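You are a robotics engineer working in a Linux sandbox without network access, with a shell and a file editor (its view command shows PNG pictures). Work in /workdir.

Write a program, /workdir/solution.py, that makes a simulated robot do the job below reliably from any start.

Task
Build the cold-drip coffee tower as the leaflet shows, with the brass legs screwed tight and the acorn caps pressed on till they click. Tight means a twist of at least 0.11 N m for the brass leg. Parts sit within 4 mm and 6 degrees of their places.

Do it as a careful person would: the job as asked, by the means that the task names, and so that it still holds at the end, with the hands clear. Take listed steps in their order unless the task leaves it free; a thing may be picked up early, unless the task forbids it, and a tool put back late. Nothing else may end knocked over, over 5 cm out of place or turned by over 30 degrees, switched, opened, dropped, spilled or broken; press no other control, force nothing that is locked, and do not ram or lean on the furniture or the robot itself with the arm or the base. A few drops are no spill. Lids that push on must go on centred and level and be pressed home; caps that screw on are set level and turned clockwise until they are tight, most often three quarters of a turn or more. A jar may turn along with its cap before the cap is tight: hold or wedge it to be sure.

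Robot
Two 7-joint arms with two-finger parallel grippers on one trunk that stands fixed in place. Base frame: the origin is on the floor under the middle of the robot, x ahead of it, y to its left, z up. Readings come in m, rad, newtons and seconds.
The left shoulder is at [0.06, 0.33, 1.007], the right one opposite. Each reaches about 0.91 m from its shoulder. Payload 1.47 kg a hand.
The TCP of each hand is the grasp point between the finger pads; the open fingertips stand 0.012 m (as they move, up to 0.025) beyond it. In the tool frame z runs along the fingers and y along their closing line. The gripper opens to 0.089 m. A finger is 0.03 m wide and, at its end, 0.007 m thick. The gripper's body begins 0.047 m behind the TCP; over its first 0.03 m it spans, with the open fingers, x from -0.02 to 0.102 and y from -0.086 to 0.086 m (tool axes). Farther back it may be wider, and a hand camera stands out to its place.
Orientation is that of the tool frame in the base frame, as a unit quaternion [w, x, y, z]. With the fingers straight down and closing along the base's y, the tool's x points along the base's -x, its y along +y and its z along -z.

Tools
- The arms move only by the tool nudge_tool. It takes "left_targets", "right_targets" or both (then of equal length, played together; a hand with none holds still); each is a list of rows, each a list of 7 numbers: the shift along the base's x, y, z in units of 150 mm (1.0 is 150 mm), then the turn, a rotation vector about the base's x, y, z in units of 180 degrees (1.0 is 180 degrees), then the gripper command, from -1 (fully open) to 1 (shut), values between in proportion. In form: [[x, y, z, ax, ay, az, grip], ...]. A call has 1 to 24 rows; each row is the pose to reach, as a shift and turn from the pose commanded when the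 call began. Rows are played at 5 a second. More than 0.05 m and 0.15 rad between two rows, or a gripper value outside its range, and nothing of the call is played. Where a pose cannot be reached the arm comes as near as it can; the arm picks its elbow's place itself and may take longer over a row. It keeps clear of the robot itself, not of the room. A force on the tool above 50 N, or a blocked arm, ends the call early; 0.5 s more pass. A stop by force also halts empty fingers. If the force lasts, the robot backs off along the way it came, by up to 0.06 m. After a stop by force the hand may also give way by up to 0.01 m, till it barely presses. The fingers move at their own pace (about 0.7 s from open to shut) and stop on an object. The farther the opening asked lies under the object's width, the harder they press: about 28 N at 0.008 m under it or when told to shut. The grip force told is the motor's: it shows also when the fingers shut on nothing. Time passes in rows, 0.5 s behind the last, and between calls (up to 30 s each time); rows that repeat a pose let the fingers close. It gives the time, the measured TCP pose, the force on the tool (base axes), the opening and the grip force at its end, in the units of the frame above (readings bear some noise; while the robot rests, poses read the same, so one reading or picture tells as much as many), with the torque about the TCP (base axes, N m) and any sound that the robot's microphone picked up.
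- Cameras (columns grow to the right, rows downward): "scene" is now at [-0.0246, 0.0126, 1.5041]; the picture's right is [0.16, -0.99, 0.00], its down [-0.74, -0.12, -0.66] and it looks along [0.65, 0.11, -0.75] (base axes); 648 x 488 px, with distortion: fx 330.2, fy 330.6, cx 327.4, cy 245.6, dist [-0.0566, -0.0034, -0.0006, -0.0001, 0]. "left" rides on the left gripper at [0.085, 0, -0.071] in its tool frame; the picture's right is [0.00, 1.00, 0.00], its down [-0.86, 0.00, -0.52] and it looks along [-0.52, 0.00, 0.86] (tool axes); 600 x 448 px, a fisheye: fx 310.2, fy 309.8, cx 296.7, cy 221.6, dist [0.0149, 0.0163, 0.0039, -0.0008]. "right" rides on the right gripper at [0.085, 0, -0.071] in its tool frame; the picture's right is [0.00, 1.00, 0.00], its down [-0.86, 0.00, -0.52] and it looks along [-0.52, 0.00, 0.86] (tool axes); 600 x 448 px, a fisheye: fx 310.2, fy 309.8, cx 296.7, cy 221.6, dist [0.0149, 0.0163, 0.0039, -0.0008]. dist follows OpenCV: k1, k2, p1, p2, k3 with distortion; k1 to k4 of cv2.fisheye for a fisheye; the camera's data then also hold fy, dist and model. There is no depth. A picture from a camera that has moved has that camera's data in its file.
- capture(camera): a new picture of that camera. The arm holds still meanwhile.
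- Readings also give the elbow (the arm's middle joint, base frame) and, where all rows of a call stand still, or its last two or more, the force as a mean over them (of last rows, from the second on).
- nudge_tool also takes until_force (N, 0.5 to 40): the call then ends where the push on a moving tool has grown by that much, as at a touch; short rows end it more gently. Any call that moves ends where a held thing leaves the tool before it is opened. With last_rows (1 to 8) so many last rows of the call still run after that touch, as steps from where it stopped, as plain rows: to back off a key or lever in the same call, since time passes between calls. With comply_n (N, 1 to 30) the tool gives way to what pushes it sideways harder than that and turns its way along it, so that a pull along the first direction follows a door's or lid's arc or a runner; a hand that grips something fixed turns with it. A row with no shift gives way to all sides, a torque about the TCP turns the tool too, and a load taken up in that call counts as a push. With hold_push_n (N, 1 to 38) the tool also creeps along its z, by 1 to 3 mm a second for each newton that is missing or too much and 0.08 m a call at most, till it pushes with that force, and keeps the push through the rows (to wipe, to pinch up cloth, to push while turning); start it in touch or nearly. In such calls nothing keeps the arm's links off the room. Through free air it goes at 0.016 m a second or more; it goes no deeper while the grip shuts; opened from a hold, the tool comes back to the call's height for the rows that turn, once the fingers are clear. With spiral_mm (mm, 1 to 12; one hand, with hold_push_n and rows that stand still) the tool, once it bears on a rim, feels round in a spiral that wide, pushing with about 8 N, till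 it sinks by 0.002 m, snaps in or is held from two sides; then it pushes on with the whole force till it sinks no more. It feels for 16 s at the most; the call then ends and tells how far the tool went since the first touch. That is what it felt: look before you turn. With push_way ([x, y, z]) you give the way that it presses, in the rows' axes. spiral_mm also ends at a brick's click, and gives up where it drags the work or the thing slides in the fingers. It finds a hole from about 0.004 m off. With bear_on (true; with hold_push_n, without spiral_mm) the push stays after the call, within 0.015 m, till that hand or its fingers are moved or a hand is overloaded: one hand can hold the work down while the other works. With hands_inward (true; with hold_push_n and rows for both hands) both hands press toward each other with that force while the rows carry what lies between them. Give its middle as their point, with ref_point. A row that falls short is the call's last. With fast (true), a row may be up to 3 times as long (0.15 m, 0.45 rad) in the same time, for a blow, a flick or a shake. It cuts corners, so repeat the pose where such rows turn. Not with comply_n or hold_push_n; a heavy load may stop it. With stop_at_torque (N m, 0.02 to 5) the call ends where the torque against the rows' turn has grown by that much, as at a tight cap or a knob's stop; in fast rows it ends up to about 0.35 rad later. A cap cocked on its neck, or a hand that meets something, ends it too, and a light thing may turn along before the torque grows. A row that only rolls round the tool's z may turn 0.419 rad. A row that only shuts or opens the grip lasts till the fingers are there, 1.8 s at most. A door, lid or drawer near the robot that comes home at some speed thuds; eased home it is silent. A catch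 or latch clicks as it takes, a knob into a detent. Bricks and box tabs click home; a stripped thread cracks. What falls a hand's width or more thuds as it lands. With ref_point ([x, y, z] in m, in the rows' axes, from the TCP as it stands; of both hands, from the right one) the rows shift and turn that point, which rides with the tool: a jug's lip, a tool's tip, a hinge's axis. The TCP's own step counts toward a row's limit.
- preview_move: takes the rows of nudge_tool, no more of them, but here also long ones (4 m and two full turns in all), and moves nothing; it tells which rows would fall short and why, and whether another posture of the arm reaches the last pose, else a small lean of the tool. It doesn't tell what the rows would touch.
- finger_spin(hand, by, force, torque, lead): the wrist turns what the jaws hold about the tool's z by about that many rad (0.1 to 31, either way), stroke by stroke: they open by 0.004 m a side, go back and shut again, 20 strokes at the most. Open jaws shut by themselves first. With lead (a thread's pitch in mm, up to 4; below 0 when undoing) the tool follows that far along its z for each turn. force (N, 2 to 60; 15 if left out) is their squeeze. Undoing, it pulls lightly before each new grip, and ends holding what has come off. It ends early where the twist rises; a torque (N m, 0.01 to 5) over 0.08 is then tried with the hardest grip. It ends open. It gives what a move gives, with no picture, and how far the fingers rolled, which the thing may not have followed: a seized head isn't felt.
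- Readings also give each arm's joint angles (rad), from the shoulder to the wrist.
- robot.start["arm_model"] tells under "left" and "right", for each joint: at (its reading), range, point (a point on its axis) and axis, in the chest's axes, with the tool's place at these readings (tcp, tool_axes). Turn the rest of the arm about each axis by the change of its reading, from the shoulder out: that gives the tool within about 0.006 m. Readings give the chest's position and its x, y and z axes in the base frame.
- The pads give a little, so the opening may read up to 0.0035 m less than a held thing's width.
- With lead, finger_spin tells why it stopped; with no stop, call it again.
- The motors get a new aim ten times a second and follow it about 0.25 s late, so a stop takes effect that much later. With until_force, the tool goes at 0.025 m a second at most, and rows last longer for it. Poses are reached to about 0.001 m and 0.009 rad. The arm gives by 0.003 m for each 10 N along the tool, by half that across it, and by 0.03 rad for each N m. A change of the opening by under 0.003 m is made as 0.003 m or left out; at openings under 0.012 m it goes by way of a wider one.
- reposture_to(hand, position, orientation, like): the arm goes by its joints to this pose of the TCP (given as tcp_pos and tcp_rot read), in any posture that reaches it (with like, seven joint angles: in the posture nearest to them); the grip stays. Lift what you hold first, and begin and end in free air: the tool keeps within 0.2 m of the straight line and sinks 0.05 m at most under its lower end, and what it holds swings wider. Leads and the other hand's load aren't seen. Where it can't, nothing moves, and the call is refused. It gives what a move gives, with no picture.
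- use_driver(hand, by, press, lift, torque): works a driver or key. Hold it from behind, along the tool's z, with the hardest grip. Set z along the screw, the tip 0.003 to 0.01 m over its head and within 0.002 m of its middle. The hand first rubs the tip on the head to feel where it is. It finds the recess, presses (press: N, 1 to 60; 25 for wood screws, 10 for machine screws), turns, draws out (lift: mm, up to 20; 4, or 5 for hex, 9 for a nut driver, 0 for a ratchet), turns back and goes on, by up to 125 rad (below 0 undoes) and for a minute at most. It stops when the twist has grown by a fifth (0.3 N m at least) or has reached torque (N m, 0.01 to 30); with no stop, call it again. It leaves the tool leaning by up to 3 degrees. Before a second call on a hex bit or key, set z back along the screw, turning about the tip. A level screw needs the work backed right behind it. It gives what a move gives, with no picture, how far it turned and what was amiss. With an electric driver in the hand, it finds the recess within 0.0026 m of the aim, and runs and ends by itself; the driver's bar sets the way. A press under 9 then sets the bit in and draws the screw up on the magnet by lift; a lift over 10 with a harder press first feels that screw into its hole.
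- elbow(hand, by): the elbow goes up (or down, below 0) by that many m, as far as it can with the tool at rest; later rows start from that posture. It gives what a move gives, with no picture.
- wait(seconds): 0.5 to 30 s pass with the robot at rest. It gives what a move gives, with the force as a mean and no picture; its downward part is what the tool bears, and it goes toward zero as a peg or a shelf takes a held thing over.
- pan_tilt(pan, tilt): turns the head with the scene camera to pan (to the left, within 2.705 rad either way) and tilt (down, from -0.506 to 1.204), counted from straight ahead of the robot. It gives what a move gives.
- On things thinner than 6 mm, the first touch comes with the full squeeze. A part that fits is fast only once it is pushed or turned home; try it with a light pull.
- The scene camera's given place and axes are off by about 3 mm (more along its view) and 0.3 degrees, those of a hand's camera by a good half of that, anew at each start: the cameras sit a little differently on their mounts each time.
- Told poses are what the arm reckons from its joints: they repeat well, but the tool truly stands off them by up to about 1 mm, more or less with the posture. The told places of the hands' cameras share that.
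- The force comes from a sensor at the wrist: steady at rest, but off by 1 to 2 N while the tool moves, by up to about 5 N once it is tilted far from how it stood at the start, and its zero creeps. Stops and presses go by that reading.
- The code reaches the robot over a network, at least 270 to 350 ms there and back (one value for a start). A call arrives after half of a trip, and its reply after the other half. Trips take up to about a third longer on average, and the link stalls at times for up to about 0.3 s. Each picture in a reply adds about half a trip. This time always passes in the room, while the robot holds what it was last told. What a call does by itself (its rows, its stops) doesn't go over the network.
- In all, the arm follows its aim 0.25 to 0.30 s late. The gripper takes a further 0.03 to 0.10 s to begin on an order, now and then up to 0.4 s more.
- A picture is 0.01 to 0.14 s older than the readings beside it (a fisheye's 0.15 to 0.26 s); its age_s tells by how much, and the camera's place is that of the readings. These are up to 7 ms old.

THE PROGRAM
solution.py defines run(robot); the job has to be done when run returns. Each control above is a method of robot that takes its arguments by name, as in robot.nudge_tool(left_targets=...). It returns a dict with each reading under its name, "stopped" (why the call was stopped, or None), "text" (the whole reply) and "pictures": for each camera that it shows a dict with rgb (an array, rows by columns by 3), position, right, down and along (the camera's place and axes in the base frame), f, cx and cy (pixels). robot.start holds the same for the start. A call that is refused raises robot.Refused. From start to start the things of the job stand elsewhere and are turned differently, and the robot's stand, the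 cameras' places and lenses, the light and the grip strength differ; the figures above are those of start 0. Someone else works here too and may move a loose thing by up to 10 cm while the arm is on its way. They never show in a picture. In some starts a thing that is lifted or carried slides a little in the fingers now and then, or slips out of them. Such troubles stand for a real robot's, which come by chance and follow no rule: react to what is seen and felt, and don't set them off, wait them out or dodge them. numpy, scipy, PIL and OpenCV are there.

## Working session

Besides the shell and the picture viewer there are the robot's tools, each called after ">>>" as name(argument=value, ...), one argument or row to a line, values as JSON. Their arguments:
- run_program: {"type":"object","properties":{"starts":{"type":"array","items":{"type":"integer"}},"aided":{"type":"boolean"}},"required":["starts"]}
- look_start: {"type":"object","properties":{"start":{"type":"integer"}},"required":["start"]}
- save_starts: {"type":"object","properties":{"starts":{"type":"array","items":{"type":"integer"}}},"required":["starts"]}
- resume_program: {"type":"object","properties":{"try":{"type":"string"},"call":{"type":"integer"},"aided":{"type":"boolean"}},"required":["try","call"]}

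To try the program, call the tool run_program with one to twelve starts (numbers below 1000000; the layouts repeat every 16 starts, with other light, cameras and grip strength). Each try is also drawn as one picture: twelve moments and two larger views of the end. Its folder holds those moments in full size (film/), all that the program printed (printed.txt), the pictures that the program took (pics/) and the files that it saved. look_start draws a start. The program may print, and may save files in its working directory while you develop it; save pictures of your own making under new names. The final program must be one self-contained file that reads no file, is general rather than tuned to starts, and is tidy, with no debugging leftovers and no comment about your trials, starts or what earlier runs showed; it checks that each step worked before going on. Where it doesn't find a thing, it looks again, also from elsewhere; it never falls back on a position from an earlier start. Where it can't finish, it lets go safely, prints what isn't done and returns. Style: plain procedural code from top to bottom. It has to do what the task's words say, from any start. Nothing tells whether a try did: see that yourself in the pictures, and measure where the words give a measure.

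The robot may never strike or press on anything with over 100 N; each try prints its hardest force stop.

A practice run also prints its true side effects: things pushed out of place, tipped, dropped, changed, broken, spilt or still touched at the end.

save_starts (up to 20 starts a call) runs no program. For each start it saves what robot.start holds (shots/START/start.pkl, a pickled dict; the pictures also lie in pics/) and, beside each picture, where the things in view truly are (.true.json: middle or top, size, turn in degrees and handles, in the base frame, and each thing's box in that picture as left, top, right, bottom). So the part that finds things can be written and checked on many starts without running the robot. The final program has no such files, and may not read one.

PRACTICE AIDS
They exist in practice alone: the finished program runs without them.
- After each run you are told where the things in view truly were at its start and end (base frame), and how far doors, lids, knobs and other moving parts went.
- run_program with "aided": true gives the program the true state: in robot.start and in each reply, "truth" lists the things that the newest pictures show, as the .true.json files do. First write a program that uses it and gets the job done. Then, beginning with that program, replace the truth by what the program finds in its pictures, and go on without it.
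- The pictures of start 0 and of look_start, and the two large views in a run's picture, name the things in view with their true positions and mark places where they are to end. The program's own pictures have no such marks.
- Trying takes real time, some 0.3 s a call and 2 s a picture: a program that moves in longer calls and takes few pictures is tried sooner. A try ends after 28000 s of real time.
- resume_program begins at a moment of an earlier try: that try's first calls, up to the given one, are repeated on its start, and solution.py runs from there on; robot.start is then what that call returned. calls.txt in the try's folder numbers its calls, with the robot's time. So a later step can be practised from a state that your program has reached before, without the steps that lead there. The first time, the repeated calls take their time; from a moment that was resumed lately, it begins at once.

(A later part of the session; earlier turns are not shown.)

```bash
cd /workdir; cat > dev/mot.py <<'E'
S = {}
def quat_rot(q):
    return Rot.from_quat([q[1], q[2], q[3], q[0]])
DOWN = Rot.from_matrix([[-1, 0, 0], [0, 1, 0], [0, 0, -1]])
def down(yaw=0.0, pitch=0.0):
    return Rot.from_euler('z', yaw) * Rot.from_euler('y', -pitch) * DOWN
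def init(robot):
    S['robot'] = robot; S['r'] = robot.start
    for h in ('left', 'right'):
        S[h] = dict(p=np.array(robot.start[h + '_tcp_pos']), R=quat_rot(robot.start[h + '_tcp_rot']), g=1 - 2 * robot.start[h + '_finger_gap'] / 0.089)
        S[h]['g'] = float(np.clip(S[h]['g'], -1, 1))
def sync(h):
    r = S['r']; S[h]['p'] = np.array(r[h + '_tcp_pos']); S[h]['R'] = quat_rot(r[h + '_tcp_rot'])
def go(h, p=None, R=None, gap=None, step=0.045, hold=0, **kw):
    s = S[h]
    p = s['p'] if p is None else np.array(p, float); R = s['R'] if R is None else R
    g = s['g'] if gap is None else float(np.clip(1 - 2 * gap / 0.089, -1, 1))
    d = p - s['p']; w = (R * s['R'].inv()).as_rotvec()
    n = max(1, int(np.ceil(max(np.linalg.norm(d) / step, np.linalg.norm(w) / 0.14))))
    done = 0
    while done < n:
        m = min(24 - hold, n - done)
        rows = [list(d * (i + 1) / n / 0.15) + list(w * (i + 1) / n / np.pi) + [g] for i in range(m)]
        rows += [rows[-1]] * hold
        r = S['robot'].nudge_tool(**{h + '_targets': [[float(x) for x in row] for row in rows]}, **kw)
        S['r'] = r; done += m
        if r['stopped']:
            sync(h); s['g'] = g
            print('stopped', r['stopped']); return r
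    s['p'] = p; s['R'] = R; s['g'] = g
    return r
def shot(c):
    r = S['robot'].capture(camera=c); S['r'] = r
    return r['pictures'][c]
def cam_pose(at, dist, yaw, tilt):
    R = down(yaw, tilt - np.radians(31.2))
    along = R.apply([-0.518, 0, 0.855])
    return np.array(at) - along * dist - R.apply([0.085, 0, -0.071]), R
E
cat dev/geo.py dev/mot.py > solution.py; cat >> solution.py <<'E'
def run(robot):
    init(robot)
    r = go('right', [0.35,-0.35,1.1]); print(r['text']); print(r.keys())
    for z, x in ((0.97,0.91),(0.87,0.87)):
        for y in (0.24,0.1,-0.03):
            p,R = cam_pose([x,y,z],0.17,0,np.radians(60))
            r=go('left',p,R); print(p, r['left_tcp_pos'], r['left_joint angles'])
            shot('left')
    p,R = cam_pose([0.63,0.106,0.78],0.2,0,np.radians(31.2)); go('left',p,R); shot('left')
    p,R = cam_pose([0.63,0.106,0.78],0.16,0,np.radians(31.2)); go('left',p,R); shot('left')
    go('left',[0.5,0.33,1.05]); shot('left')
    go('left',[0.5,0.33,0.95]); shot('left')
    go('left',[0.5,0.47,0.95]); shot('left')
    go('left',[0.5,0.47,0.86]); shot('left')
    go('left',[0.4,0.47,1.05])
    for q in ([0.5,-0.2,1.0],[0.46,-0.17,0.92],[0.5,-0.31,0.92],[0.6,-0.27,0.92],[0.7,-0.22,0.92],[0.4,-0.3,1.1]):
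        go('right',q); shot('right')
    shot('scene')
E
```

```text
(no output)
```

>>> run_program(
  starts=[0],
  aided=true,
)

```text
start 0: the program ran to its end; ended at 53 s after 39 calls; force stops 0; side effects: none; picture: runs/002_start0/film.png
truly, at the start (base frame, m): coffee tower base middle [0.63, 0.106, 0.77], turned -114.0 degrees; wide-hole shelf middle [0.526, 0.47, 0.785], turned -100.0 degrees; narrow-hole shelf middle [0.688, 0.442, 0.785], turned -100.0 degrees; black post middle [0.459, -0.145, 0.819], turned -76.0 degrees; black post middle [0.537, -0.125, 0.819], turned -76.0 degrees; black post middle [0.614, -0.106, 0.819], turned -76.0 degrees; black post middle [0.692, -0.086, 0.819], turned -76.0 degrees; cold brew carafe middle [0.508, -0.316, 0.801], turned -76.0 degrees; grounds cup middle [0.617, -0.299, 0.795], turned -76.0 degrees; stem filter middle [0.592, -0.227, 0.802], turned 55.0 degrees; drip tank middle [0.73, -0.257, 0.811], turned -76.0 degrees; drip tank lid middle [0.669, -0.168, 0.777], turned -76.0 degrees; brass leg middle [0.466, 0.343, 0.832], turned -100.0 degrees; brass leg middle [0.544, 0.329, 0.832], turned -100.0 degrees; brass leg middle [0.623, 0.315, 0.832], turned -100.0 degrees; brass leg middle [0.702, 0.302, 0.832], turned -100.0 degrees
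truly, at the end (base frame, m): coffee tower base middle [0.63, 0.106, 0.77], turned -114.0 degrees; wide-hole shelf middle [0.527, 0.47, 0.785], turned -100.0 degrees; narrow-hole shelf middle [0.688, 0.442, 0.785], turned -100.0 degrees; black post middle [0.459, -0.145, 0.819], turned -76.0 degrees; black post middle [0.537, -0.125, 0.819], turned -76.0 degrees; black post middle [0.614, -0.106, 0.819], turned -76.0 degrees; black post middle [0.692, -0.086, 0.819], turned -76.0 degrees; cold brew carafe middle [0.508, -0.316, 0.801], turned -76.0 degrees; grounds cup middle [0.617, -0.299, 0.795], turned -76.0 degrees; stem filter middle [0.592, -0.227, 0.802], turned 55.0 degrees; drip tank middle [0.73, -0.257, 0.811], turned -76.0 degrees; drip tank lid middle [0.669, -0.168, 0.777], turned -76.0 degrees; brass leg middle [0.466, 0.343, 0.832], turned -100.0 degrees; brass leg middle [0.545, 0.329, 0.832], turned -100.0 degrees; brass leg middle [0.623, 0.315, 0.832], turned -100.0 degrees; brass leg middle [0.702, 0.302, 0.832], turned -100.0 degrees
time: 2.3
left_tcp_pos: [0.4257, 0.1793, 1.0545]
left_tcp_rot: [0.0, 0.0, 1.0, -0.001]
left_contact_force: [0.0, 0.1, -0.1]
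left_wrist_torque: [-0.01, -0.02, 0.0]
left_finger_gap: 0.0888
left_gripper_force: 0.1
left_joint angles: [0.682, -0.295, -0.253, 2.082, -0.073, 1.346, -2.686]
left_elbow: [0.0401, 0.3631, 1.302]
right_tcp_pos: [0.3506, -0.3484, 1.0997]
right_tcp_rot: [0.0, -0.001, 1.0, 0.0]
right_contact_force: [0.3, 0.5, 0.0]
right_wrist_torque: [-0.06, 0.04, 0.0]
right_finger_gap: 0.0888
right_gripper_force: 0.2
right_joint angles: [0.948, -0.846, -0.595, 2.183, -0.438, 1.698, -2.677]
right_elbow: [-0.028, -0.502, 1.234]
right joints allow a turn about the tool's z of: [6.283, -1.396]
chest position: [0.0001, 0.0001, 1.0071]
chest axes: [[1.0, 0.0, -0.0001], [0.0, 1.0, -0.0001], [0.0001, 0.0001, 1.0]]
head pan, tilt: [0.161, 0.846]
dict_keys(['stopped', 'text', 'time', 'left_tcp_pos', 'left_tcp_rot', 'left_contact_force', 'left_wrist_torque', 'left_finger_gap', 'left_gripper_force', 'left_joint angles', 'left_elbow', 'right_tcp_pos', 'right_tcp_rot', 'right_contact_force', 'right_wrist_torque', 'right_finger_gap', 'right_gripper_force', 'right_joint angles', 'right_elbow', "right joints allow a turn about the tool's z of", 'chest position', 'chest axes', 'head pan, tilt', 'truth', 'pictures'])
[0.87150012 0.24       1.03367924] [0.8478, 0.238, 1.032] [0.182, 1.079, -0.255, 0.379, 0.183, 1.223, -3.047]
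[0.87150012 0.1        1.03367924] [0.846, 0.2151, 1.0332] [0.211, 1.1, -0.26, 0.344, 0.173, 1.23, -3.011]
[ 0.87150012 -0.03        1.03367924] [0.8442, 0.2041, 1.0331] [0.237, 1.056, -0.246, 0.426, 0.148, 1.194, -2.997]
[0.83150012 0.24       0.93367924] [0.8046, 0.4722, 0.9332] [-0.675, 0.866, 0.735, 1.244, -0.614, 0.754, -3.056]
[0.83150012 0.1        0.93367924] [0.8046, 0.334, 0.9328] [-0.475, 0.787, 0.681, 1.346, -0.679, 0.719, -2.787]
[ 0.83150012 -0.03        0.93367924] [0.8042, 0.2044, 0.9327] [-0.218, 0.813, 0.621, 1.26, -0.74, 0.782, -2.574]
```

```bash
cd /workdir; ls runs/002_start0 runs/002_start0/pics; cat runs/002_start0/calls.txt | cut -c1-250; python3 -c "
import cv2,glob,numpy as np
fs=sorted(glob.glob('runs/002_start0/pics/*_left.png'))
print(fs)
ims=[cv2.imread(f)[::-1,::-1] for f in fs[1:7]]
cv2.imwrite('v/a.png',np.vstack([np.hstack(ims[:3]),np.hstack(ims[3:])]))
"
```

```text
runs/002_start0:
calls.txt
film
film.png
pics
printed.txt
solution.py

runs/002_start0/pics:
000_left.json
000_left.png
000_right.json
000_right.png
000_scene.json
000_scene.png
004_left.json
004_left.png
006_left.json
006_left.png
008_left.json
008_left.png
011_left.json
011_left.png
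013_left.json
013_left.png
016_left.json
016_left.png
018_left.json
018_left.png
020_left.json
020_left.png
023_left.json
023_left.png
026_left.json
026_left.png
028_left.json
028_left.png
030_left.json
030_left.png
034_right.json
034_right.png
036_right.json
036_right.png
039_right.json
039_right.png
041_right.json
041_right.png
044_right.json
044_right.png
046_right.json
046_right.png
047_scene.json
047_scene.png
1 2.3 s nudge_tool
2 5.5 s nudge_tool
3 5.8 s capture
4 7.8 s nudge_tool
5 8.1 s capture
6 9.2 s nudge_tool
7 9.6 s capture
8 12.8 s nudge_tool
9 13.2 s capture
10 15.7 s nudge_tool
11 16.0 s capture
12 18.4 s nudge_tool
13 18.7 s capture
14 21.6 s nudge_tool
15 21.9 s capture
16 23.1 s nudge_tool
17 23.4 s capture
18 26.2 s nudge_tool
19 26.4 s capture
20 28.9 s nudge_tool
21 29.1 s capture
22 30.9 s nudge_tool
23 31.2 s capture
24 32.6 s nudge_tool
25 33.0 s capture
26 35.0 s nudge_tool
27 37.8 s nudge_tool
28 38.1 s capture
29 39.6 s nudge_tool
30 40.0 s capture
31 42.5 s nudge_tool
32 42.8 s capture
33 46.2 s nudge_tool
34 46.5 s capture
35 48.2 s nudge_tool
36 48.5 s capture
37 51.9 s nudge_tool
38 52.2 s capture
39 52.7 s capture
['runs/002_start0/pics/000_left.png', 'runs/002_start0/pics/004_left.png', 'runs/002_start0/pics/006_left.png', 'runs/002_start0/pics/008_left.png', 'runs/002_start0/pics/011_left.png', 'runs/002_start0/pics/013_left.png', 'runs/002_start0/pics/016_left.png', 'runs/002_start0/pics/018_left.png', 'runs/002_start0/pics/020_left.png', 'runs/002_start0/pics/023_left.png', 'runs/002_start0/pics/026_left.png', 'runs/002_start0/pics/028_left.png', 'runs/002_start0/pics/030_left.png']
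```

View /workdir/v/a.png

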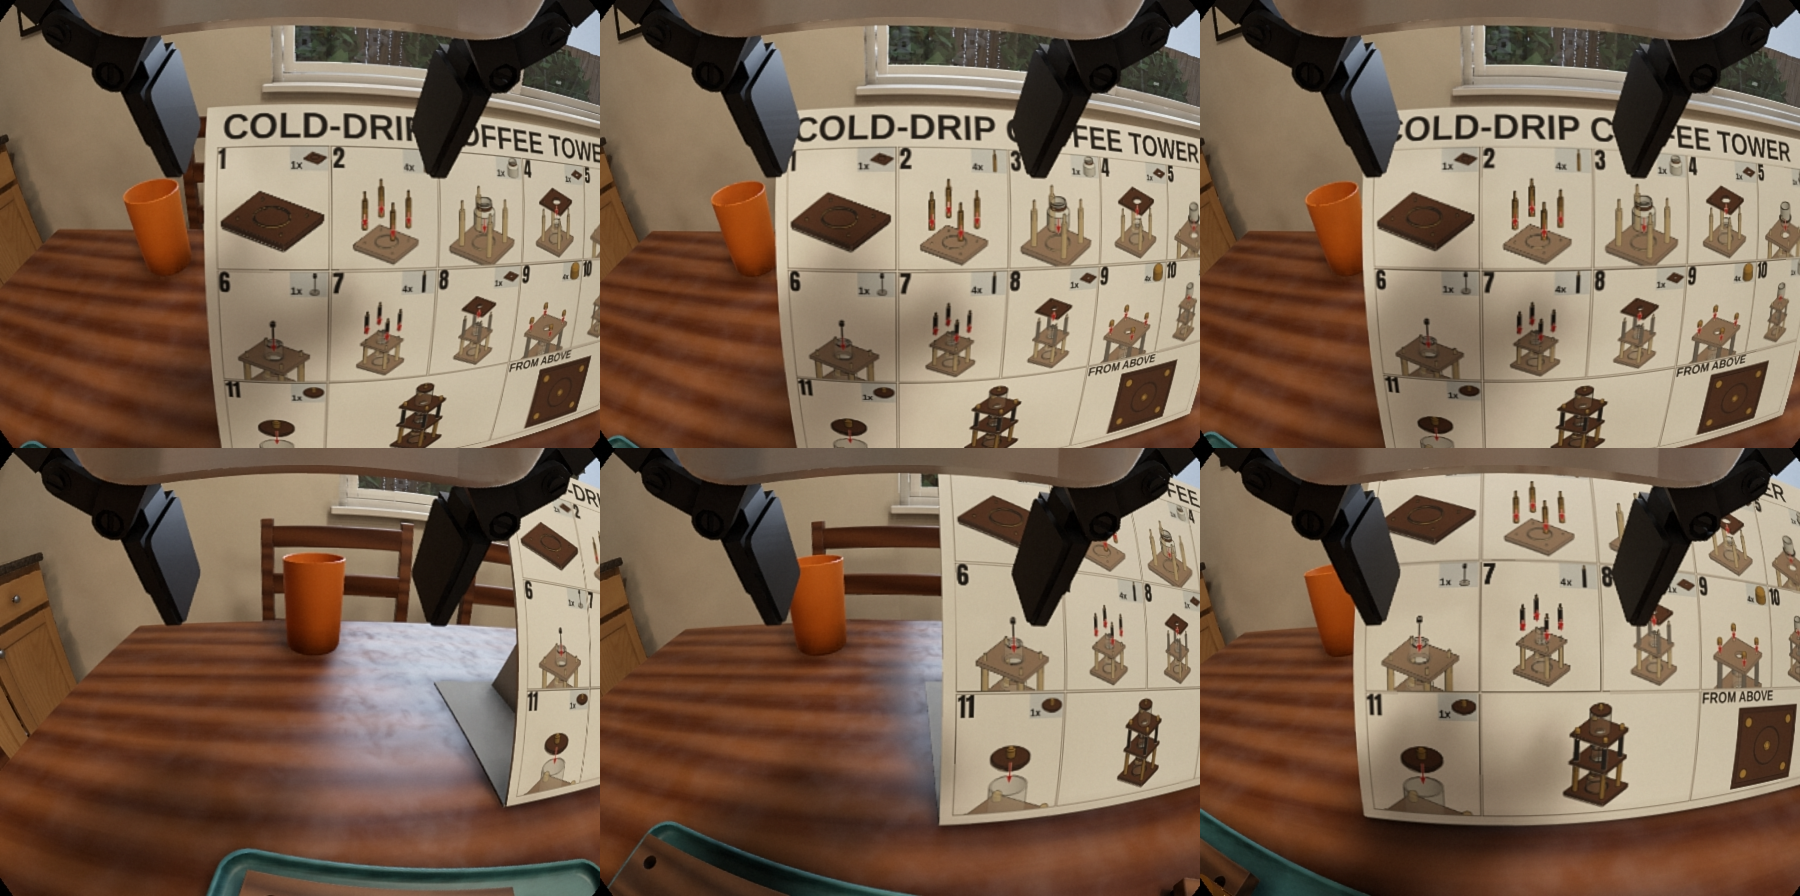

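```bash
cd /workdir; python3 -c "
import cv2,glob,numpy as np
im=cv2.imread('runs/002_start0/pics/016_left.png')[::-1,::-1]
a=cv2.resize(im[0:380,150:600],None,fx=3.4,fy=3.4,interpolation=cv2.INTER_CUBIC)
cv2.imwrite('v/a.png',a)
fs=sorted(glob.glob('runs/002_start0/pics/*_right.png'))
ims=[cv2.imread(f)[::-1,::-1] for f in fs[1:7]]
cv2.imwrite('v/b.png',np.vstack([np.hstack(ims[:3]),np.hstack(ims[3:])]))
"
```

```text
(no output)
```

View /workdir/v/a.png

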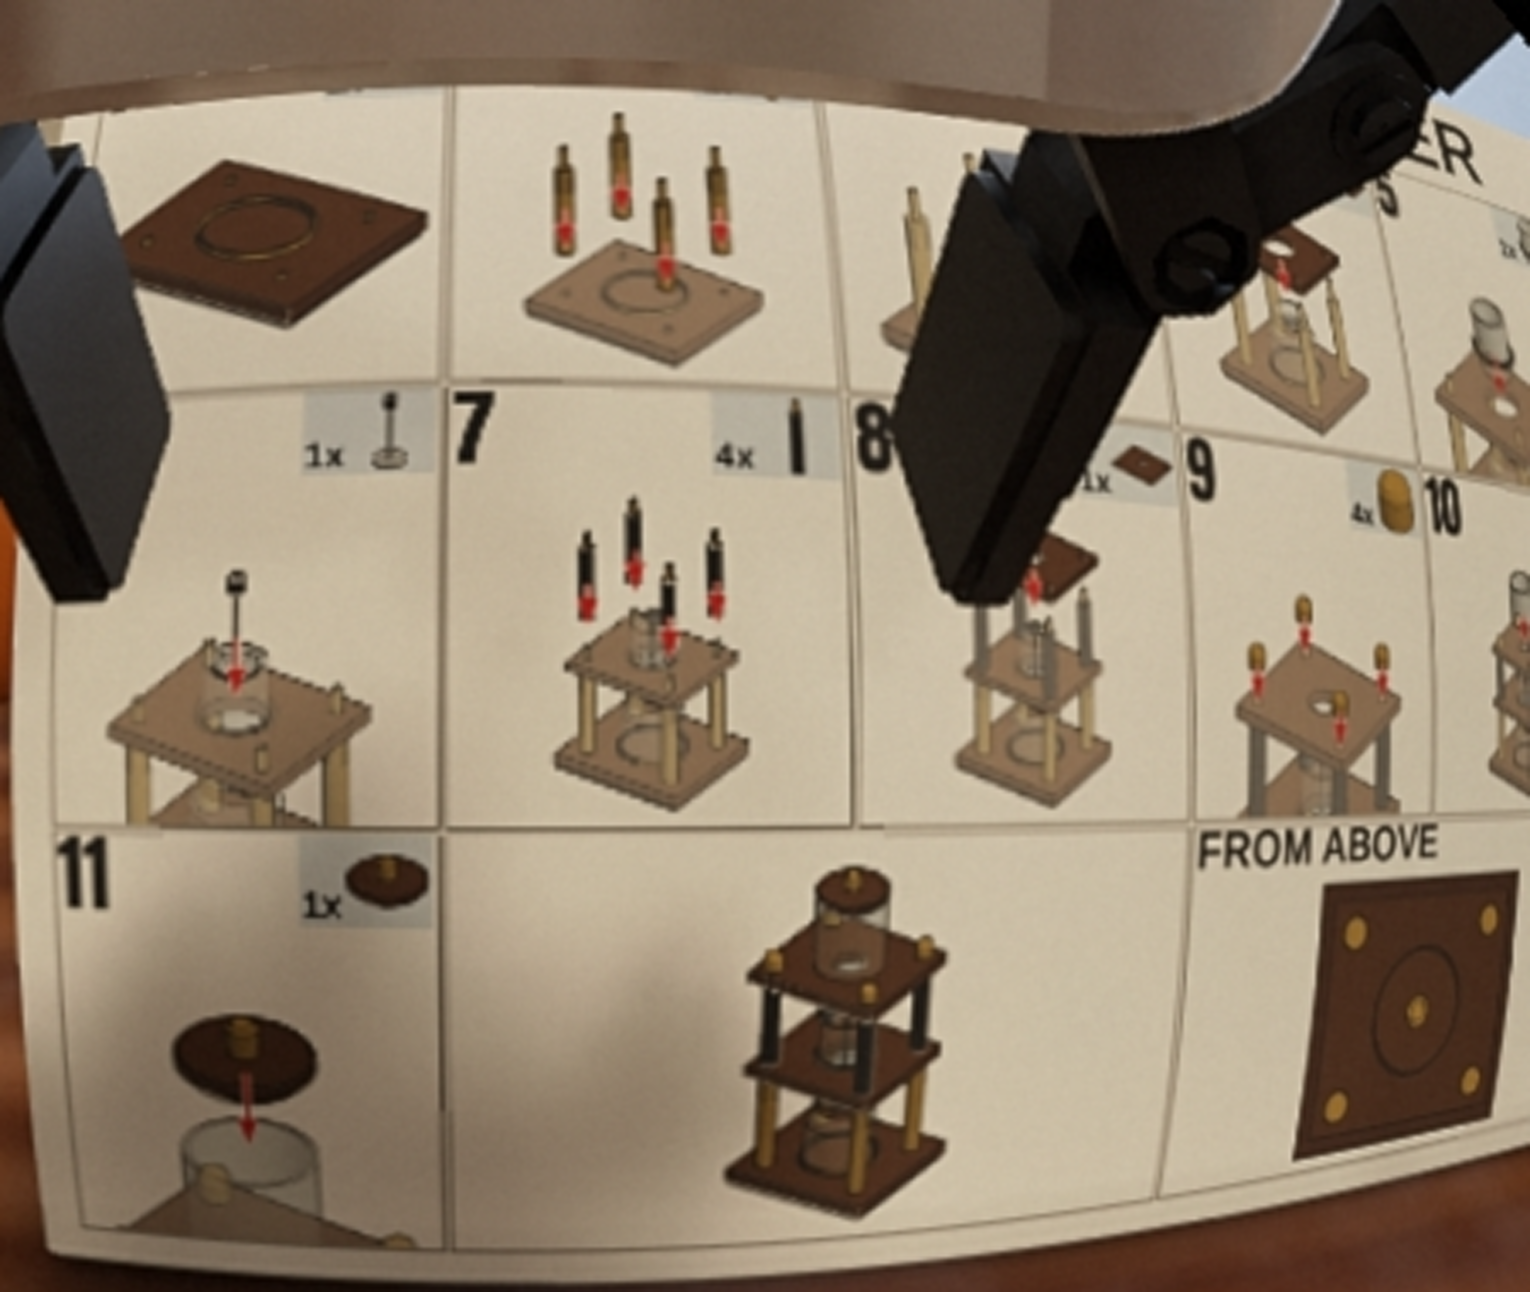

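View /workdir/v/b.png

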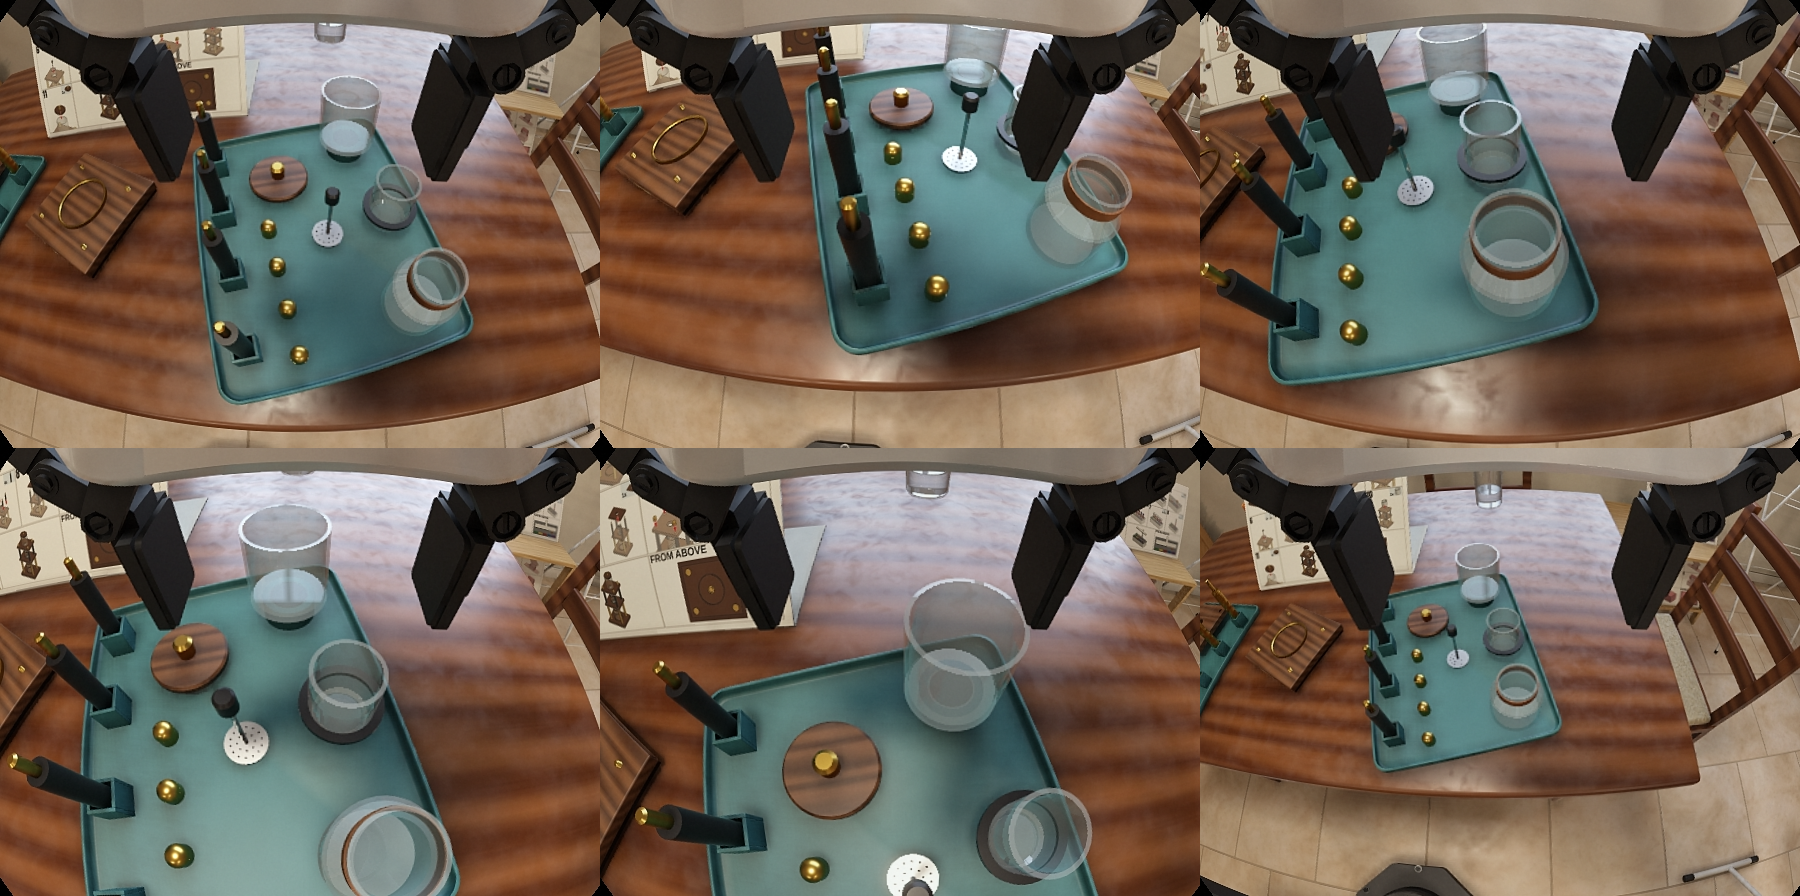

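View /workdir/runs/002_start0/film.png

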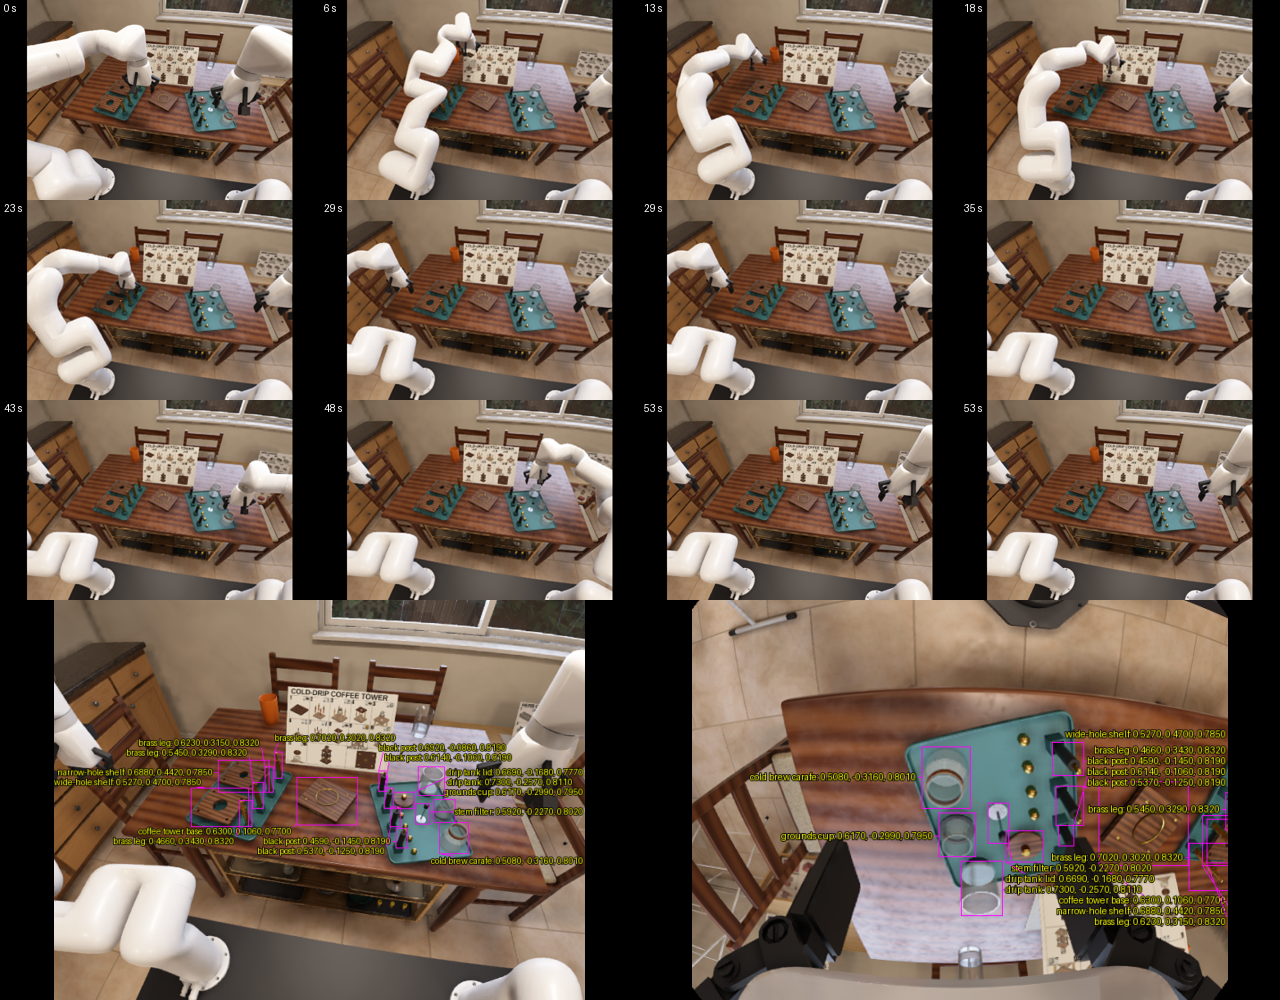

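```bash
cd /workdir; python3 - <<'E'
s=open('dev/mot.py').read()
s=s.replace("""    s['p'] = p; s['R'] = R; s['g'] = g
    return r""","""    s['p'] = p; s['R'] = R; s['g'] = g
    e = np.array(r[h + '_tcp_pos']) - p; ew = (quat_rot(r[h + '_tcp_rot']) * R.inv()).as_rotvec()
    print(h, 'to', p.round(4), 'err', (e * 1000).round(1), np.degrees(ew).round(2), 'J', r[h + '_joint angles'], 't', r['time'])
    if np.linalg.norm(e) > 0.005 or np.linalg.norm(ew) > 0.03:
        print(r['text'][:400]); sync(h)
    return r""")
s=s.replace("""    done = 0
    while done < n:
        m = min(24 - hold, n - done)""","""    done = 0
    while done < n:
        m = min(24 - hold, n - done)""")
open('dev/mot.py','w').write(s)
E
cat dev/geo.py dev/mot.py > solution.py; cat >> solution.py <<'E'
def truth(r):
    for t in r.get('truth',[]):
        if 'cap' in t['name'] or 'base' in t['name']: print('   T',t)
def tilt(yaw,t):
    return down(np.pi+yaw) if t==0 else Rot.from_euler('z',yaw)*Rot.from_euler('y',-t)*down(np.pi)
def run(robot):
    init(robot)
    go('right', [0.35,-0.35,1.1])
    go('left',[0.5,0.3,1.05])
    r=go('left',R=down(-np.pi/2)); print(r['text'])
    r=go('left',R=down(-np.pi+0.01)); print(r['text'])
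    for q,y,t in (([0.58,0.106,0.88],-0.4,0.5),([0.6,0.106,0.84],-0.4,0.5),([0.57,0.106,0.84],-0.4,0.9),([0.53,0.106,0.82],-0.4,1.2),([0.5,0.106,1.0],0,0.5),
        ([0.5,0.47,1.0],0,0.5),([0.5,0.47,0.86],0,0.5),([0.66,0.44,0.86],0,0.5),([0.5,0.47,0.86],0,0.5),([0.4,0.47,0.85],0,1.1),([0.4,0.47,1.0],0,1.1),([0.42,0.33,0.95],0,1.1),([0.40,0.39,0.88],-0.3,1.3),([0.4,0.47,1.05],0,0.5)):
        go('left',q,tilt(y,t)); r=robot.wait(seconds=0.5); print('   after wait',r['left_tcp_pos']); shot('left'); truth(S['r'])
    go('right', [0.45,-0.3,1.05])
    r=go('right',R=down(np.pi/2)); print(r['text'])
    r=go('right',R=down(np.pi-0.01)); print(r['text'])
    for q,y,t in (([0.45,-0.22,0.88],0,0.5),([0.46,-0.21,0.82],0,0.5),([0.42,-0.24,0.86],0,1.1),([0.50,-0.25,0.92],0,1.1),([0.60,-0.23,0.9],0,1.0),([0.4,-0.3,1.1],0,0.5)):
        go('right',q,tilt(y,t)); shot('right'); truth(S['r'])
    print(robot.preview_move(right_targets=[[3,0,0,0,0,0,-1]])['text'])
    shot('scene')
E
```

```text
(no output)
```

>>> run_program(
  starts=[0],
  aided=true,
)

```text
start 0: the program ran to its end; ended at 65 s after 63 calls; force stops 0; side effects: none; picture: runs/003_start0/film.png
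truly, at the start (base frame, m): coffee tower base middle [0.63, 0.106, 0.77], turned -114.0 degrees; wide-hole shelf middle [0.526, 0.47, 0.785], turned -100.0 degrees; narrow-hole shelf middle [0.688, 0.442, 0.785], turned -100.0 degrees; black post middle [0.459, -0.145, 0.819], turned -76.0 degrees; black post middle [0.537, -0.125, 0.819], turned -76.0 degrees; black post middle [0.614, -0.106, 0.819], turned -76.0 degrees; black post middle [0.692, -0.086, 0.819], turned -76.0 degrees; cold brew carafe middle [0.508, -0.316, 0.801], turned -76.0 degrees; grounds cup middle [0.617, -0.299, 0.795], turned -76.0 degrees; stem filter middle [0.592, -0.227, 0.802], turned 55.0 degrees; drip tank middle [0.73, -0.257, 0.811], turned -76.0 degrees; drip tank lid middle [0.669, -0.168, 0.777], turned -76.0 degrees; brass leg middle [0.466, 0.343, 0.832], turned -100.0 degrees; brass leg middle [0.544, 0.329, 0.832], turned -100.0 degrees; brass leg middle [0.623, 0.315, 0.832], turned -100.0 degrees; brass leg middle [0.702, 0.302, 0.832], turned -100.0 degrees
truly, at the end (base frame, m): coffee tower base middle [0.63, 0.106, 0.77], turned -114.0 degrees; wide-hole shelf middle [0.526, 0.47, 0.785], turned -100.0 degrees; narrow-hole shelf middle [0.688, 0.442, 0.785], turned -100.0 degrees; black post middle [0.459, -0.145, 0.819], turned -76.0 degrees; black post middle [0.537, -0.125, 0.819], turned -76.0 degrees; black post middle [0.614, -0.106, 0.819], turned -76.0 degrees; black post middle [0.692, -0.086, 0.819], turned -76.0 degrees; cold brew carafe middle [0.508, -0.316, 0.801], turned -76.0 degrees; grounds cup middle [0.617, -0.299, 0.795], turned -76.0 degrees; stem filter middle [0.592, -0.227, 0.802], turned 55.0 degrees; drip tank middle [0.73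, -0.257, 0.811], turned -76.0 degrees; drip tank lid middle [0.669, -0.168, 0.777], turned -76.0 degrees; brass leg middle [0.466, 0.343, 0.832], turned -100.0 degrees; brass leg middle [0.544, 0.329, 0.832], turned -100.0 degrees; brass leg middle [0.623, 0.315, 0.832], turned -100.0 degrees; brass leg middle [0.702, 0.302, 0.832], turned -100.0 degrees
eft_elbow: [0.3233, 0.467, 0.9902]
right_tcp_pos: [0.4503, -0.2999, 1.0499]
right_tcp_rot: [-0.002, -0.564,
   T {'name': 'coffee tower base', 'centre': [0.63, 0.106, 0.77], 'size': [0.17, 0.15, 0.031], 'yaw': -114.0, 'tilt': 0, 'foot_top_z': [0.755, 0.786]}
right to [ 0.5  -0.25  0.92] err [-49.7 -49.9 129.9] [ 60.08  41.19 -98.53] J [2.557, -1.822, -0.435, 1.92, -1.403, 2.717, -3.058] t 60.7
time: 60.7
left_tcp_pos: [0.4997, 0.3004, 1.0481]
left_tcp_rot: [-0.003, 0.479, 0.878, -0.003]
left_contact_force: [-0.1, -0.1, 0.0]
left_wrist_torque: [0.03, -0.02, 0.01]
left_finger_gap: 0.0888
left_gripper_force: 0.0
left_joint angles: [2.58, -1.787, -0.473, 1.791, -1.597, 2.681, -3.056]
left_elbow: [0.3233, 0.467, 0.9902]
right_tcp_pos: [0.4503, -0.2999, 1.0499]
right_tcp_rot: [-0.002, -0.564,
   T {'name': 'coffee tower base', 'centre': [0.63, 0.106, 0.77], 'size': [0.17, 0.15, 0.031], 'yaw': -114.0, 'tilt': 0, 'foot_top_z': [0.755, 0.786]}
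right to [ 0.6  -0.23  0.9 ] err [-149.7  -69.9  149.9] [  54.74   37.54 -100.78] J [2.557, -1.822, -0.435, 1.92, -1.403, 2.717, -3.058] t 62.2
time: 62.2
left_tcp_pos: [0.4997, 0.3004, 1.0481]
left_tcp_rot: [-0.003, 0.479, 0.878, -0.003]
left_contact_force: [-0.2, 0.0, 0.0]
left_wrist_torque: [0.01, -0.03, 0.01]
left_finger_gap: 0.0888
left_gripper_force: 0.0
left_joint angles: [2.58, -1.787, -0.473, 1.791, -1.597, 2.681, -3.056]
left_elbow: [0.3233, 0.467, 0.9902]
right_tcp_pos: [0.4503, -0.2999, 1.0499]
right_tcp_rot: [-0.002, -0.564, 
   T {'name': 'coffee tower base', 'centre': [0.63, 0.106, 0.77], 'size': [0.17, 0.15, 0.031], 'yaw': -114.0, 'tilt': 0, 'foot_top_z': [0.755, 0.786]}
right to [ 0.4 -0.3  1.1] err [ 50.3   0.1 -50.1] [  27.49   18.95 -108.75] J [2.557, -1.822, -0.435, 1.92, -1.403, 2.717, -3.058] t 63.7
time: 63.7
left_tcp_pos: [0.4997, 0.3004, 1.0481]
left_tcp_rot: [-0.003, 0.479, 0.878, -0.003]
left_contact_force: [-0.2, 0.0, 0.0]
left_wrist_torque: [0.0, -0.03, 0.01]
left_finger_gap: 0.0888
left_gripper_force: 0.0
left_joint angles: [2.58, -1.787, -0.473, 1.791, -1.597, 2.681, -3.056]
left_elbow: [0.3233, 0.467, 0.9902]
right_tcp_pos: [0.4503, -0.2999, 1.0499]
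right_tcp_rot: [-0.002, -0.564, 0
   T {'name': 'coffee tower base', 'centre': [0.63, 0.106, 0.77], 'size': [0.17, 0.15, 0.031], 'yaw': -114.0, 'tilt': 0, 'foot_top_z': [0.755, 0.786]}
right hand would fall short: row 1 (row 1: joint 7 at its end (1 is at the shoulder); short by 0.45 m and 0.0 rad; no clear posture reaches the last pose from here)
```

```bash
cd /workdir; head -75 runs/003_start0/printed.txt | cut -c1-220 | grep -v -E "force|torque|gap|chest|head|elbow"
```

```text
right to [ 0.35 -0.35  1.1 ] err [ 0.5  1.1 -0.2] [0. 0. 0.] J [0.948, -0.848, -0.595, 2.183, -0.438, 1.698, -2.677] t 2.3
left to [0.5  0.3  1.05] err [ 0.8  0.4 -0.4] [-0.11  0.11 -0.11] J [0.564, -0.143, -0.464, 1.943, -0.063, 1.33, -3.025] t 3.9
left to [0.5  0.3  1.05] err [-0.5  1.3 -1.2] [-0.    0.49 32.77] J [2.581, -1.785, -0.471, 1.789, -1.597, 2.684, -3.058] t 7.4
time: 7.4
left_tcp_pos: [0.4995, 0.3013, 1.0488]
left_tcp_rot: [-0.003, 0.479, 0.878, -0.003]
left_joint angles: [2.581, -1.785, -0.471, 1.789, -1.597, 2.684, -3.058]
left hand out of reach, approached as far as the arm can: row 9 (row 9:
time: 7.4
left_tcp_pos: [0.4995, 0.3013, 1.0488]
left_tcp_rot: [-0.003, 0.479, 0.878, -0.003]
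left_joint angles: [2.581, -1.785, -0.471, 1.789, -1.597, 2.684, -3.058]
left hand out of reach, approached as far as the arm can: row 9 (row 9: joint 7 at its end (1 is at the shoulder); short by 0.001 m and 0.175 rad)
right_tcp_pos: [0.3505, -0.3488, 1.0999]
right_tcp_rot: [0.0, -0.001, 1.0, 0.0]
right_joint angles: [0.946, -0.848, -0.595, 2.183, -0.438, 1.698, -2.677]
left joints allow a turn about the tool's z of: [0.0, -4.189]
left to [0.4995 0.3013 1.0488] err [ 0.3 -1.3 -0.8] [  0.42   0.42 122.2 ] J [2.581, -1.787, -0.473, 1.791, -1.597, 2.683, -3.056] t 9.2
time: 9.2
left_tcp_pos: [0.4998, 0.3, 1.048]
left_tcp_rot: [-0.003, 0.479, 0.878, -0.003]
left_joint angles: [2.581, -1.787, -0.473, 1.791, -1.597, 2.683, -3.056]
left hand out of reach, approached as far as the arm can: row 1 (row 1: joi
time: 9.2
left_tcp_pos: [0.4998, 0.3, 1.048]
left_tcp_rot: [-0.003, 0.479, 0.878, -0.003]
left_joint angles: [2.581, -1.787, -0.473, 1.791, -1.597, 2.683, -3.056]
left hand out of reach, approached as far as the arm can: row 1 (row 1: joint 7 at its end (1 is at the shoulder); short by 0.0 m and 0.14 rad)
right_tcp_pos: [0.3505, -0.3489, 1.0998]
right_tcp_rot: [0.0, -0.001, 1.0, 0.0]
right_joint angles: [0.946, -0.848, -0.595, 2.183, -0.438, 1.698, -2.677]
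left joints allow a turn about the tool's z of: [0.0, -4.189]
left to [0.58  0.106 0.88 ] err [-80.2 194.  168.1] [-28.49  24.76 141.96] J [2.581, -1.787, -0.473, 1.791, -1.597, 2.683, -3.056] t 10.3
time: 10.3
left_tcp_pos: [0.4998, 0.3, 1.0481]
left_tcp_rot: [-0.003, 0.479, 0.878, -0.003]
```

```bash
cd /workdir; python3 - <<'E'
s=open('solution.py').read()
s=s.replace("r=go('left',R=down(-np.pi/2)); print(r['text'])","r=go('left',R=down(np.pi/2))").replace("r=go('left',R=down(-np.pi+0.01)); print(r['text'])","r=go('left',R=down(np.pi-0.01)); print(r['text'])")
s=s.replace("r=go('right',R=down(np.pi/2)); print(r['text'])","r=go('right',R=down(-np.pi/2))").replace("r=go('right',R=down(np.pi-0.01)); print(r['text'])","r=go('right',R=down(-np.pi+0.01)); print(r['text'])")
s=s.replace("print(r['text'][:400]); sync(h)","print([l for l in r['text'].split('\\n') if 'reach' in l]); sync(h)")
open('solution.py','w').write(s)
s=open('dev/mot.py').read()
s=s.replace("print(r['text'][:400]); sync(h)","print([l for l in r['text'].split('\\n') if 'reach' in l]); sync(h)")
open('dev/mot.py','w').write(s)
E
echo 'print("."*3000)' >/dev/null
```

```text
(no output)
```

>>> run_program(
  starts=[0],
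  aided=true,
)

```text
start 0: the program ran to its end; ended at 92 s after 63 calls; force stops 0; side effects: none; picture: runs/004_start0/film.png
truly, at the start (base frame, m): coffee tower base middle [0.63, 0.106, 0.77], turned -114.0 degrees; wide-hole shelf middle [0.526, 0.47, 0.785], turned -100.0 degrees; narrow-hole shelf middle [0.688, 0.442, 0.785], turned -100.0 degrees; black post middle [0.459, -0.145, 0.819], turned -76.0 degrees; black post middle [0.537, -0.125, 0.819], turned -76.0 degrees; black post middle [0.614, -0.106, 0.819], turned -76.0 degrees; black post middle [0.692, -0.086, 0.819], turned -76.0 degrees; cold brew carafe middle [0.508, -0.316, 0.801], turned -76.0 degrees; grounds cup middle [0.617, -0.299, 0.795], turned -76.0 degrees; stem filter middle [0.592, -0.227, 0.802], turned 55.0 degrees; drip tank middle [0.73, -0.257, 0.811], turned -76.0 degrees; drip tank lid middle [0.669, -0.168, 0.777], turned -76.0 degrees; brass leg middle [0.466, 0.343, 0.832], turned -100.0 degrees; brass leg middle [0.544, 0.329, 0.832], turned -100.0 degrees; brass leg middle [0.623, 0.315, 0.832], turned -100.0 degrees; brass leg middle [0.702, 0.302, 0.832], turned -100.0 degrees
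truly, at the end (base frame, m): coffee tower base middle [0.63, 0.106, 0.77], turned -114.0 degrees; wide-hole shelf middle [0.526, 0.47, 0.785], turned -100.0 degrees; narrow-hole shelf middle [0.688, 0.442, 0.785], turned -100.0 degrees; black post middle [0.459, -0.145, 0.819], turned -76.0 degrees; black post middle [0.537, -0.125, 0.819], turned -76.0 degrees; black post middle [0.614, -0.106, 0.819], turned -76.0 degrees; black post middle [0.692, -0.086, 0.819], turned -76.0 degrees; cold brew carafe middle [0.508, -0.316, 0.801], turned -76.0 degrees; grounds cup middle [0.617, -0.299, 0.795], turned -76.0 degrees; stem filter middle [0.592, -0.227, 0.802], turned 55.0 degrees; drip tank middle [0.73, -0.257, 0.811], turned -76.0 degrees; drip tank lid middle [0.669, -0.168, 0.777], turned -76.0 degrees; brass leg middle [0.466, 0.343, 0.832], turned -100.0 degrees; brass leg middle [0.544, 0.329, 0.832], turned -100.0 degrees; brass leg middle [0.623, 0.315, 0.832], turned -100.0 degrees; brass leg middle [0.702, 0.302, 0.832], turned -100.0 degrees
.815, 2.234, 2.131, 2.337, -1.126, -2.735]
left_elbow: [0.0091, 0.519, 1.232]
right_tcp_pos: [0.4499, -0.3003, 1.0501]
right_tcp_rot: [-0.001, 1.0, 0.005, 0.001]
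right_contact_force: [0.0, -0.1, -0.1]
right_wrist_torque: [0.01, 0.0, 0.01]
right_finger_gap: 0.0888
right_gripper_force: 0.1
right_joint angles: [0.532, -0.328, -0.389, 2.108, -0.126, 1.339, 0.18]
right_elbow: [0.0281, -0.3721, 1.2999]
right joints allow a turn about the tool's z of: [2.967, -4.189]
chest position: [0.0, -0.0, 1.0071]
chest axes: [[1.0, 0.0, 0.0], [0.0, 1.0, 0.0], [0.0, 0.0, 1.0]]
head pan, tilt: [0.161, 0.846]
right to [ 0.45 -0.22  0.88] err [-0.5 -0.1 -0.1] [-0.03  0.16  0.11] J [0.283, -0.283, -0.061, 2.789, -0.688, 0.19, 0.867] t 77.1
   T {'name': 'coffee tower base', 'centre': [0.63, 0.106, 0.77], 'size': [0.17, 0.15, 0.031], 'yaw': -114.0, 'tilt': 0, 'foot_top_z': [0.755, 0.786]}
right to [ 0.46 -0.21  0.82] err [ 0.1 -0.7  0.6] [ 0.14 -0.06 -0.08] J [-0.024, 0.0, 0.175, 2.635, -1.461, 0.072, 1.593] t 78.8
   T {'name': 'coffee tower base', 'centre': [0.63, 0.106, 0.77], 'size': [0.17, 0.15, 0.031], 'yaw': -114.0, 'tilt': 0, 'foot_top_z': [0.755, 0.786]}
right to [ 0.42 -0.24  0.86] err [0.7 0.1 0.1] [-0.06 -0.06  0.1 ] J [0.185, -0.33, 0.213, 2.964, -2.597, 0.623, 2.927] t 81.9
   T {'name': 'coffee tower base', 'centre': [0.63, 0.106, 0.77], 'size': [0.17, 0.15, 0.031], 'yaw': -114.0, 'tilt': 0, 'foot_top_z': [0.755, 0.786]}
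right to [ 0.5  -0.25  0.92] err [-0.1  0.3 -0.2] [-0.06 -0.06  0.1 ] J [0.117, -0.26, 0.099, 2.684, -2.686, 0.408, 2.838] t 84.5
   T {'name': 'coffee tower base', 'centre': [0.63, 0.106, 0.77], 'size': [0.17, 0.15, 0.031], 'yaw': -114.0, 'tilt': 0, 'foot_top_z': [0.755, 0.786]}
right to [ 0.6  -0.23  0.9 ] err [-0.1  0.  -0.1] [ 0.21 -0.19 -0.15] J [0.105, 0.119, 0.079, 2.286, -2.587, 0.304, 2.702] t 87.2
   T {'name': 'coffee tower base', 'centre': [0.63, 0.106, 0.77], 'size': [0.17, 0.15, 0.031], 'yaw': -114.0, 'tilt': 0, 'foot_top_z': [0.755, 0.786]}
right to [ 0.4 -0.3  1.1] err [-0.9  1.3 -1.4] [0.22 0.05 0.53] J [0.541, -0.922, -0.274, 2.527, -0.417, 1.056, 0.433] t 90.4
   T {'name': 'coffee tower base', 'centre': [0.63, 0.106, 0.77], 'size': [0.17, 0.15, 0.031], 'yaw': -114.0, 'tilt': 0, 'foot_top_z': [0.755, 0.786]}
right hand would fall short: row 1 (row 1: the arm is stretched; short by 0.017 m and 0.0 rad; no clear posture reaches the last pose from here; it does with the tool turned by [0.332, -0.367, 0.175] rad about the base axes)
```

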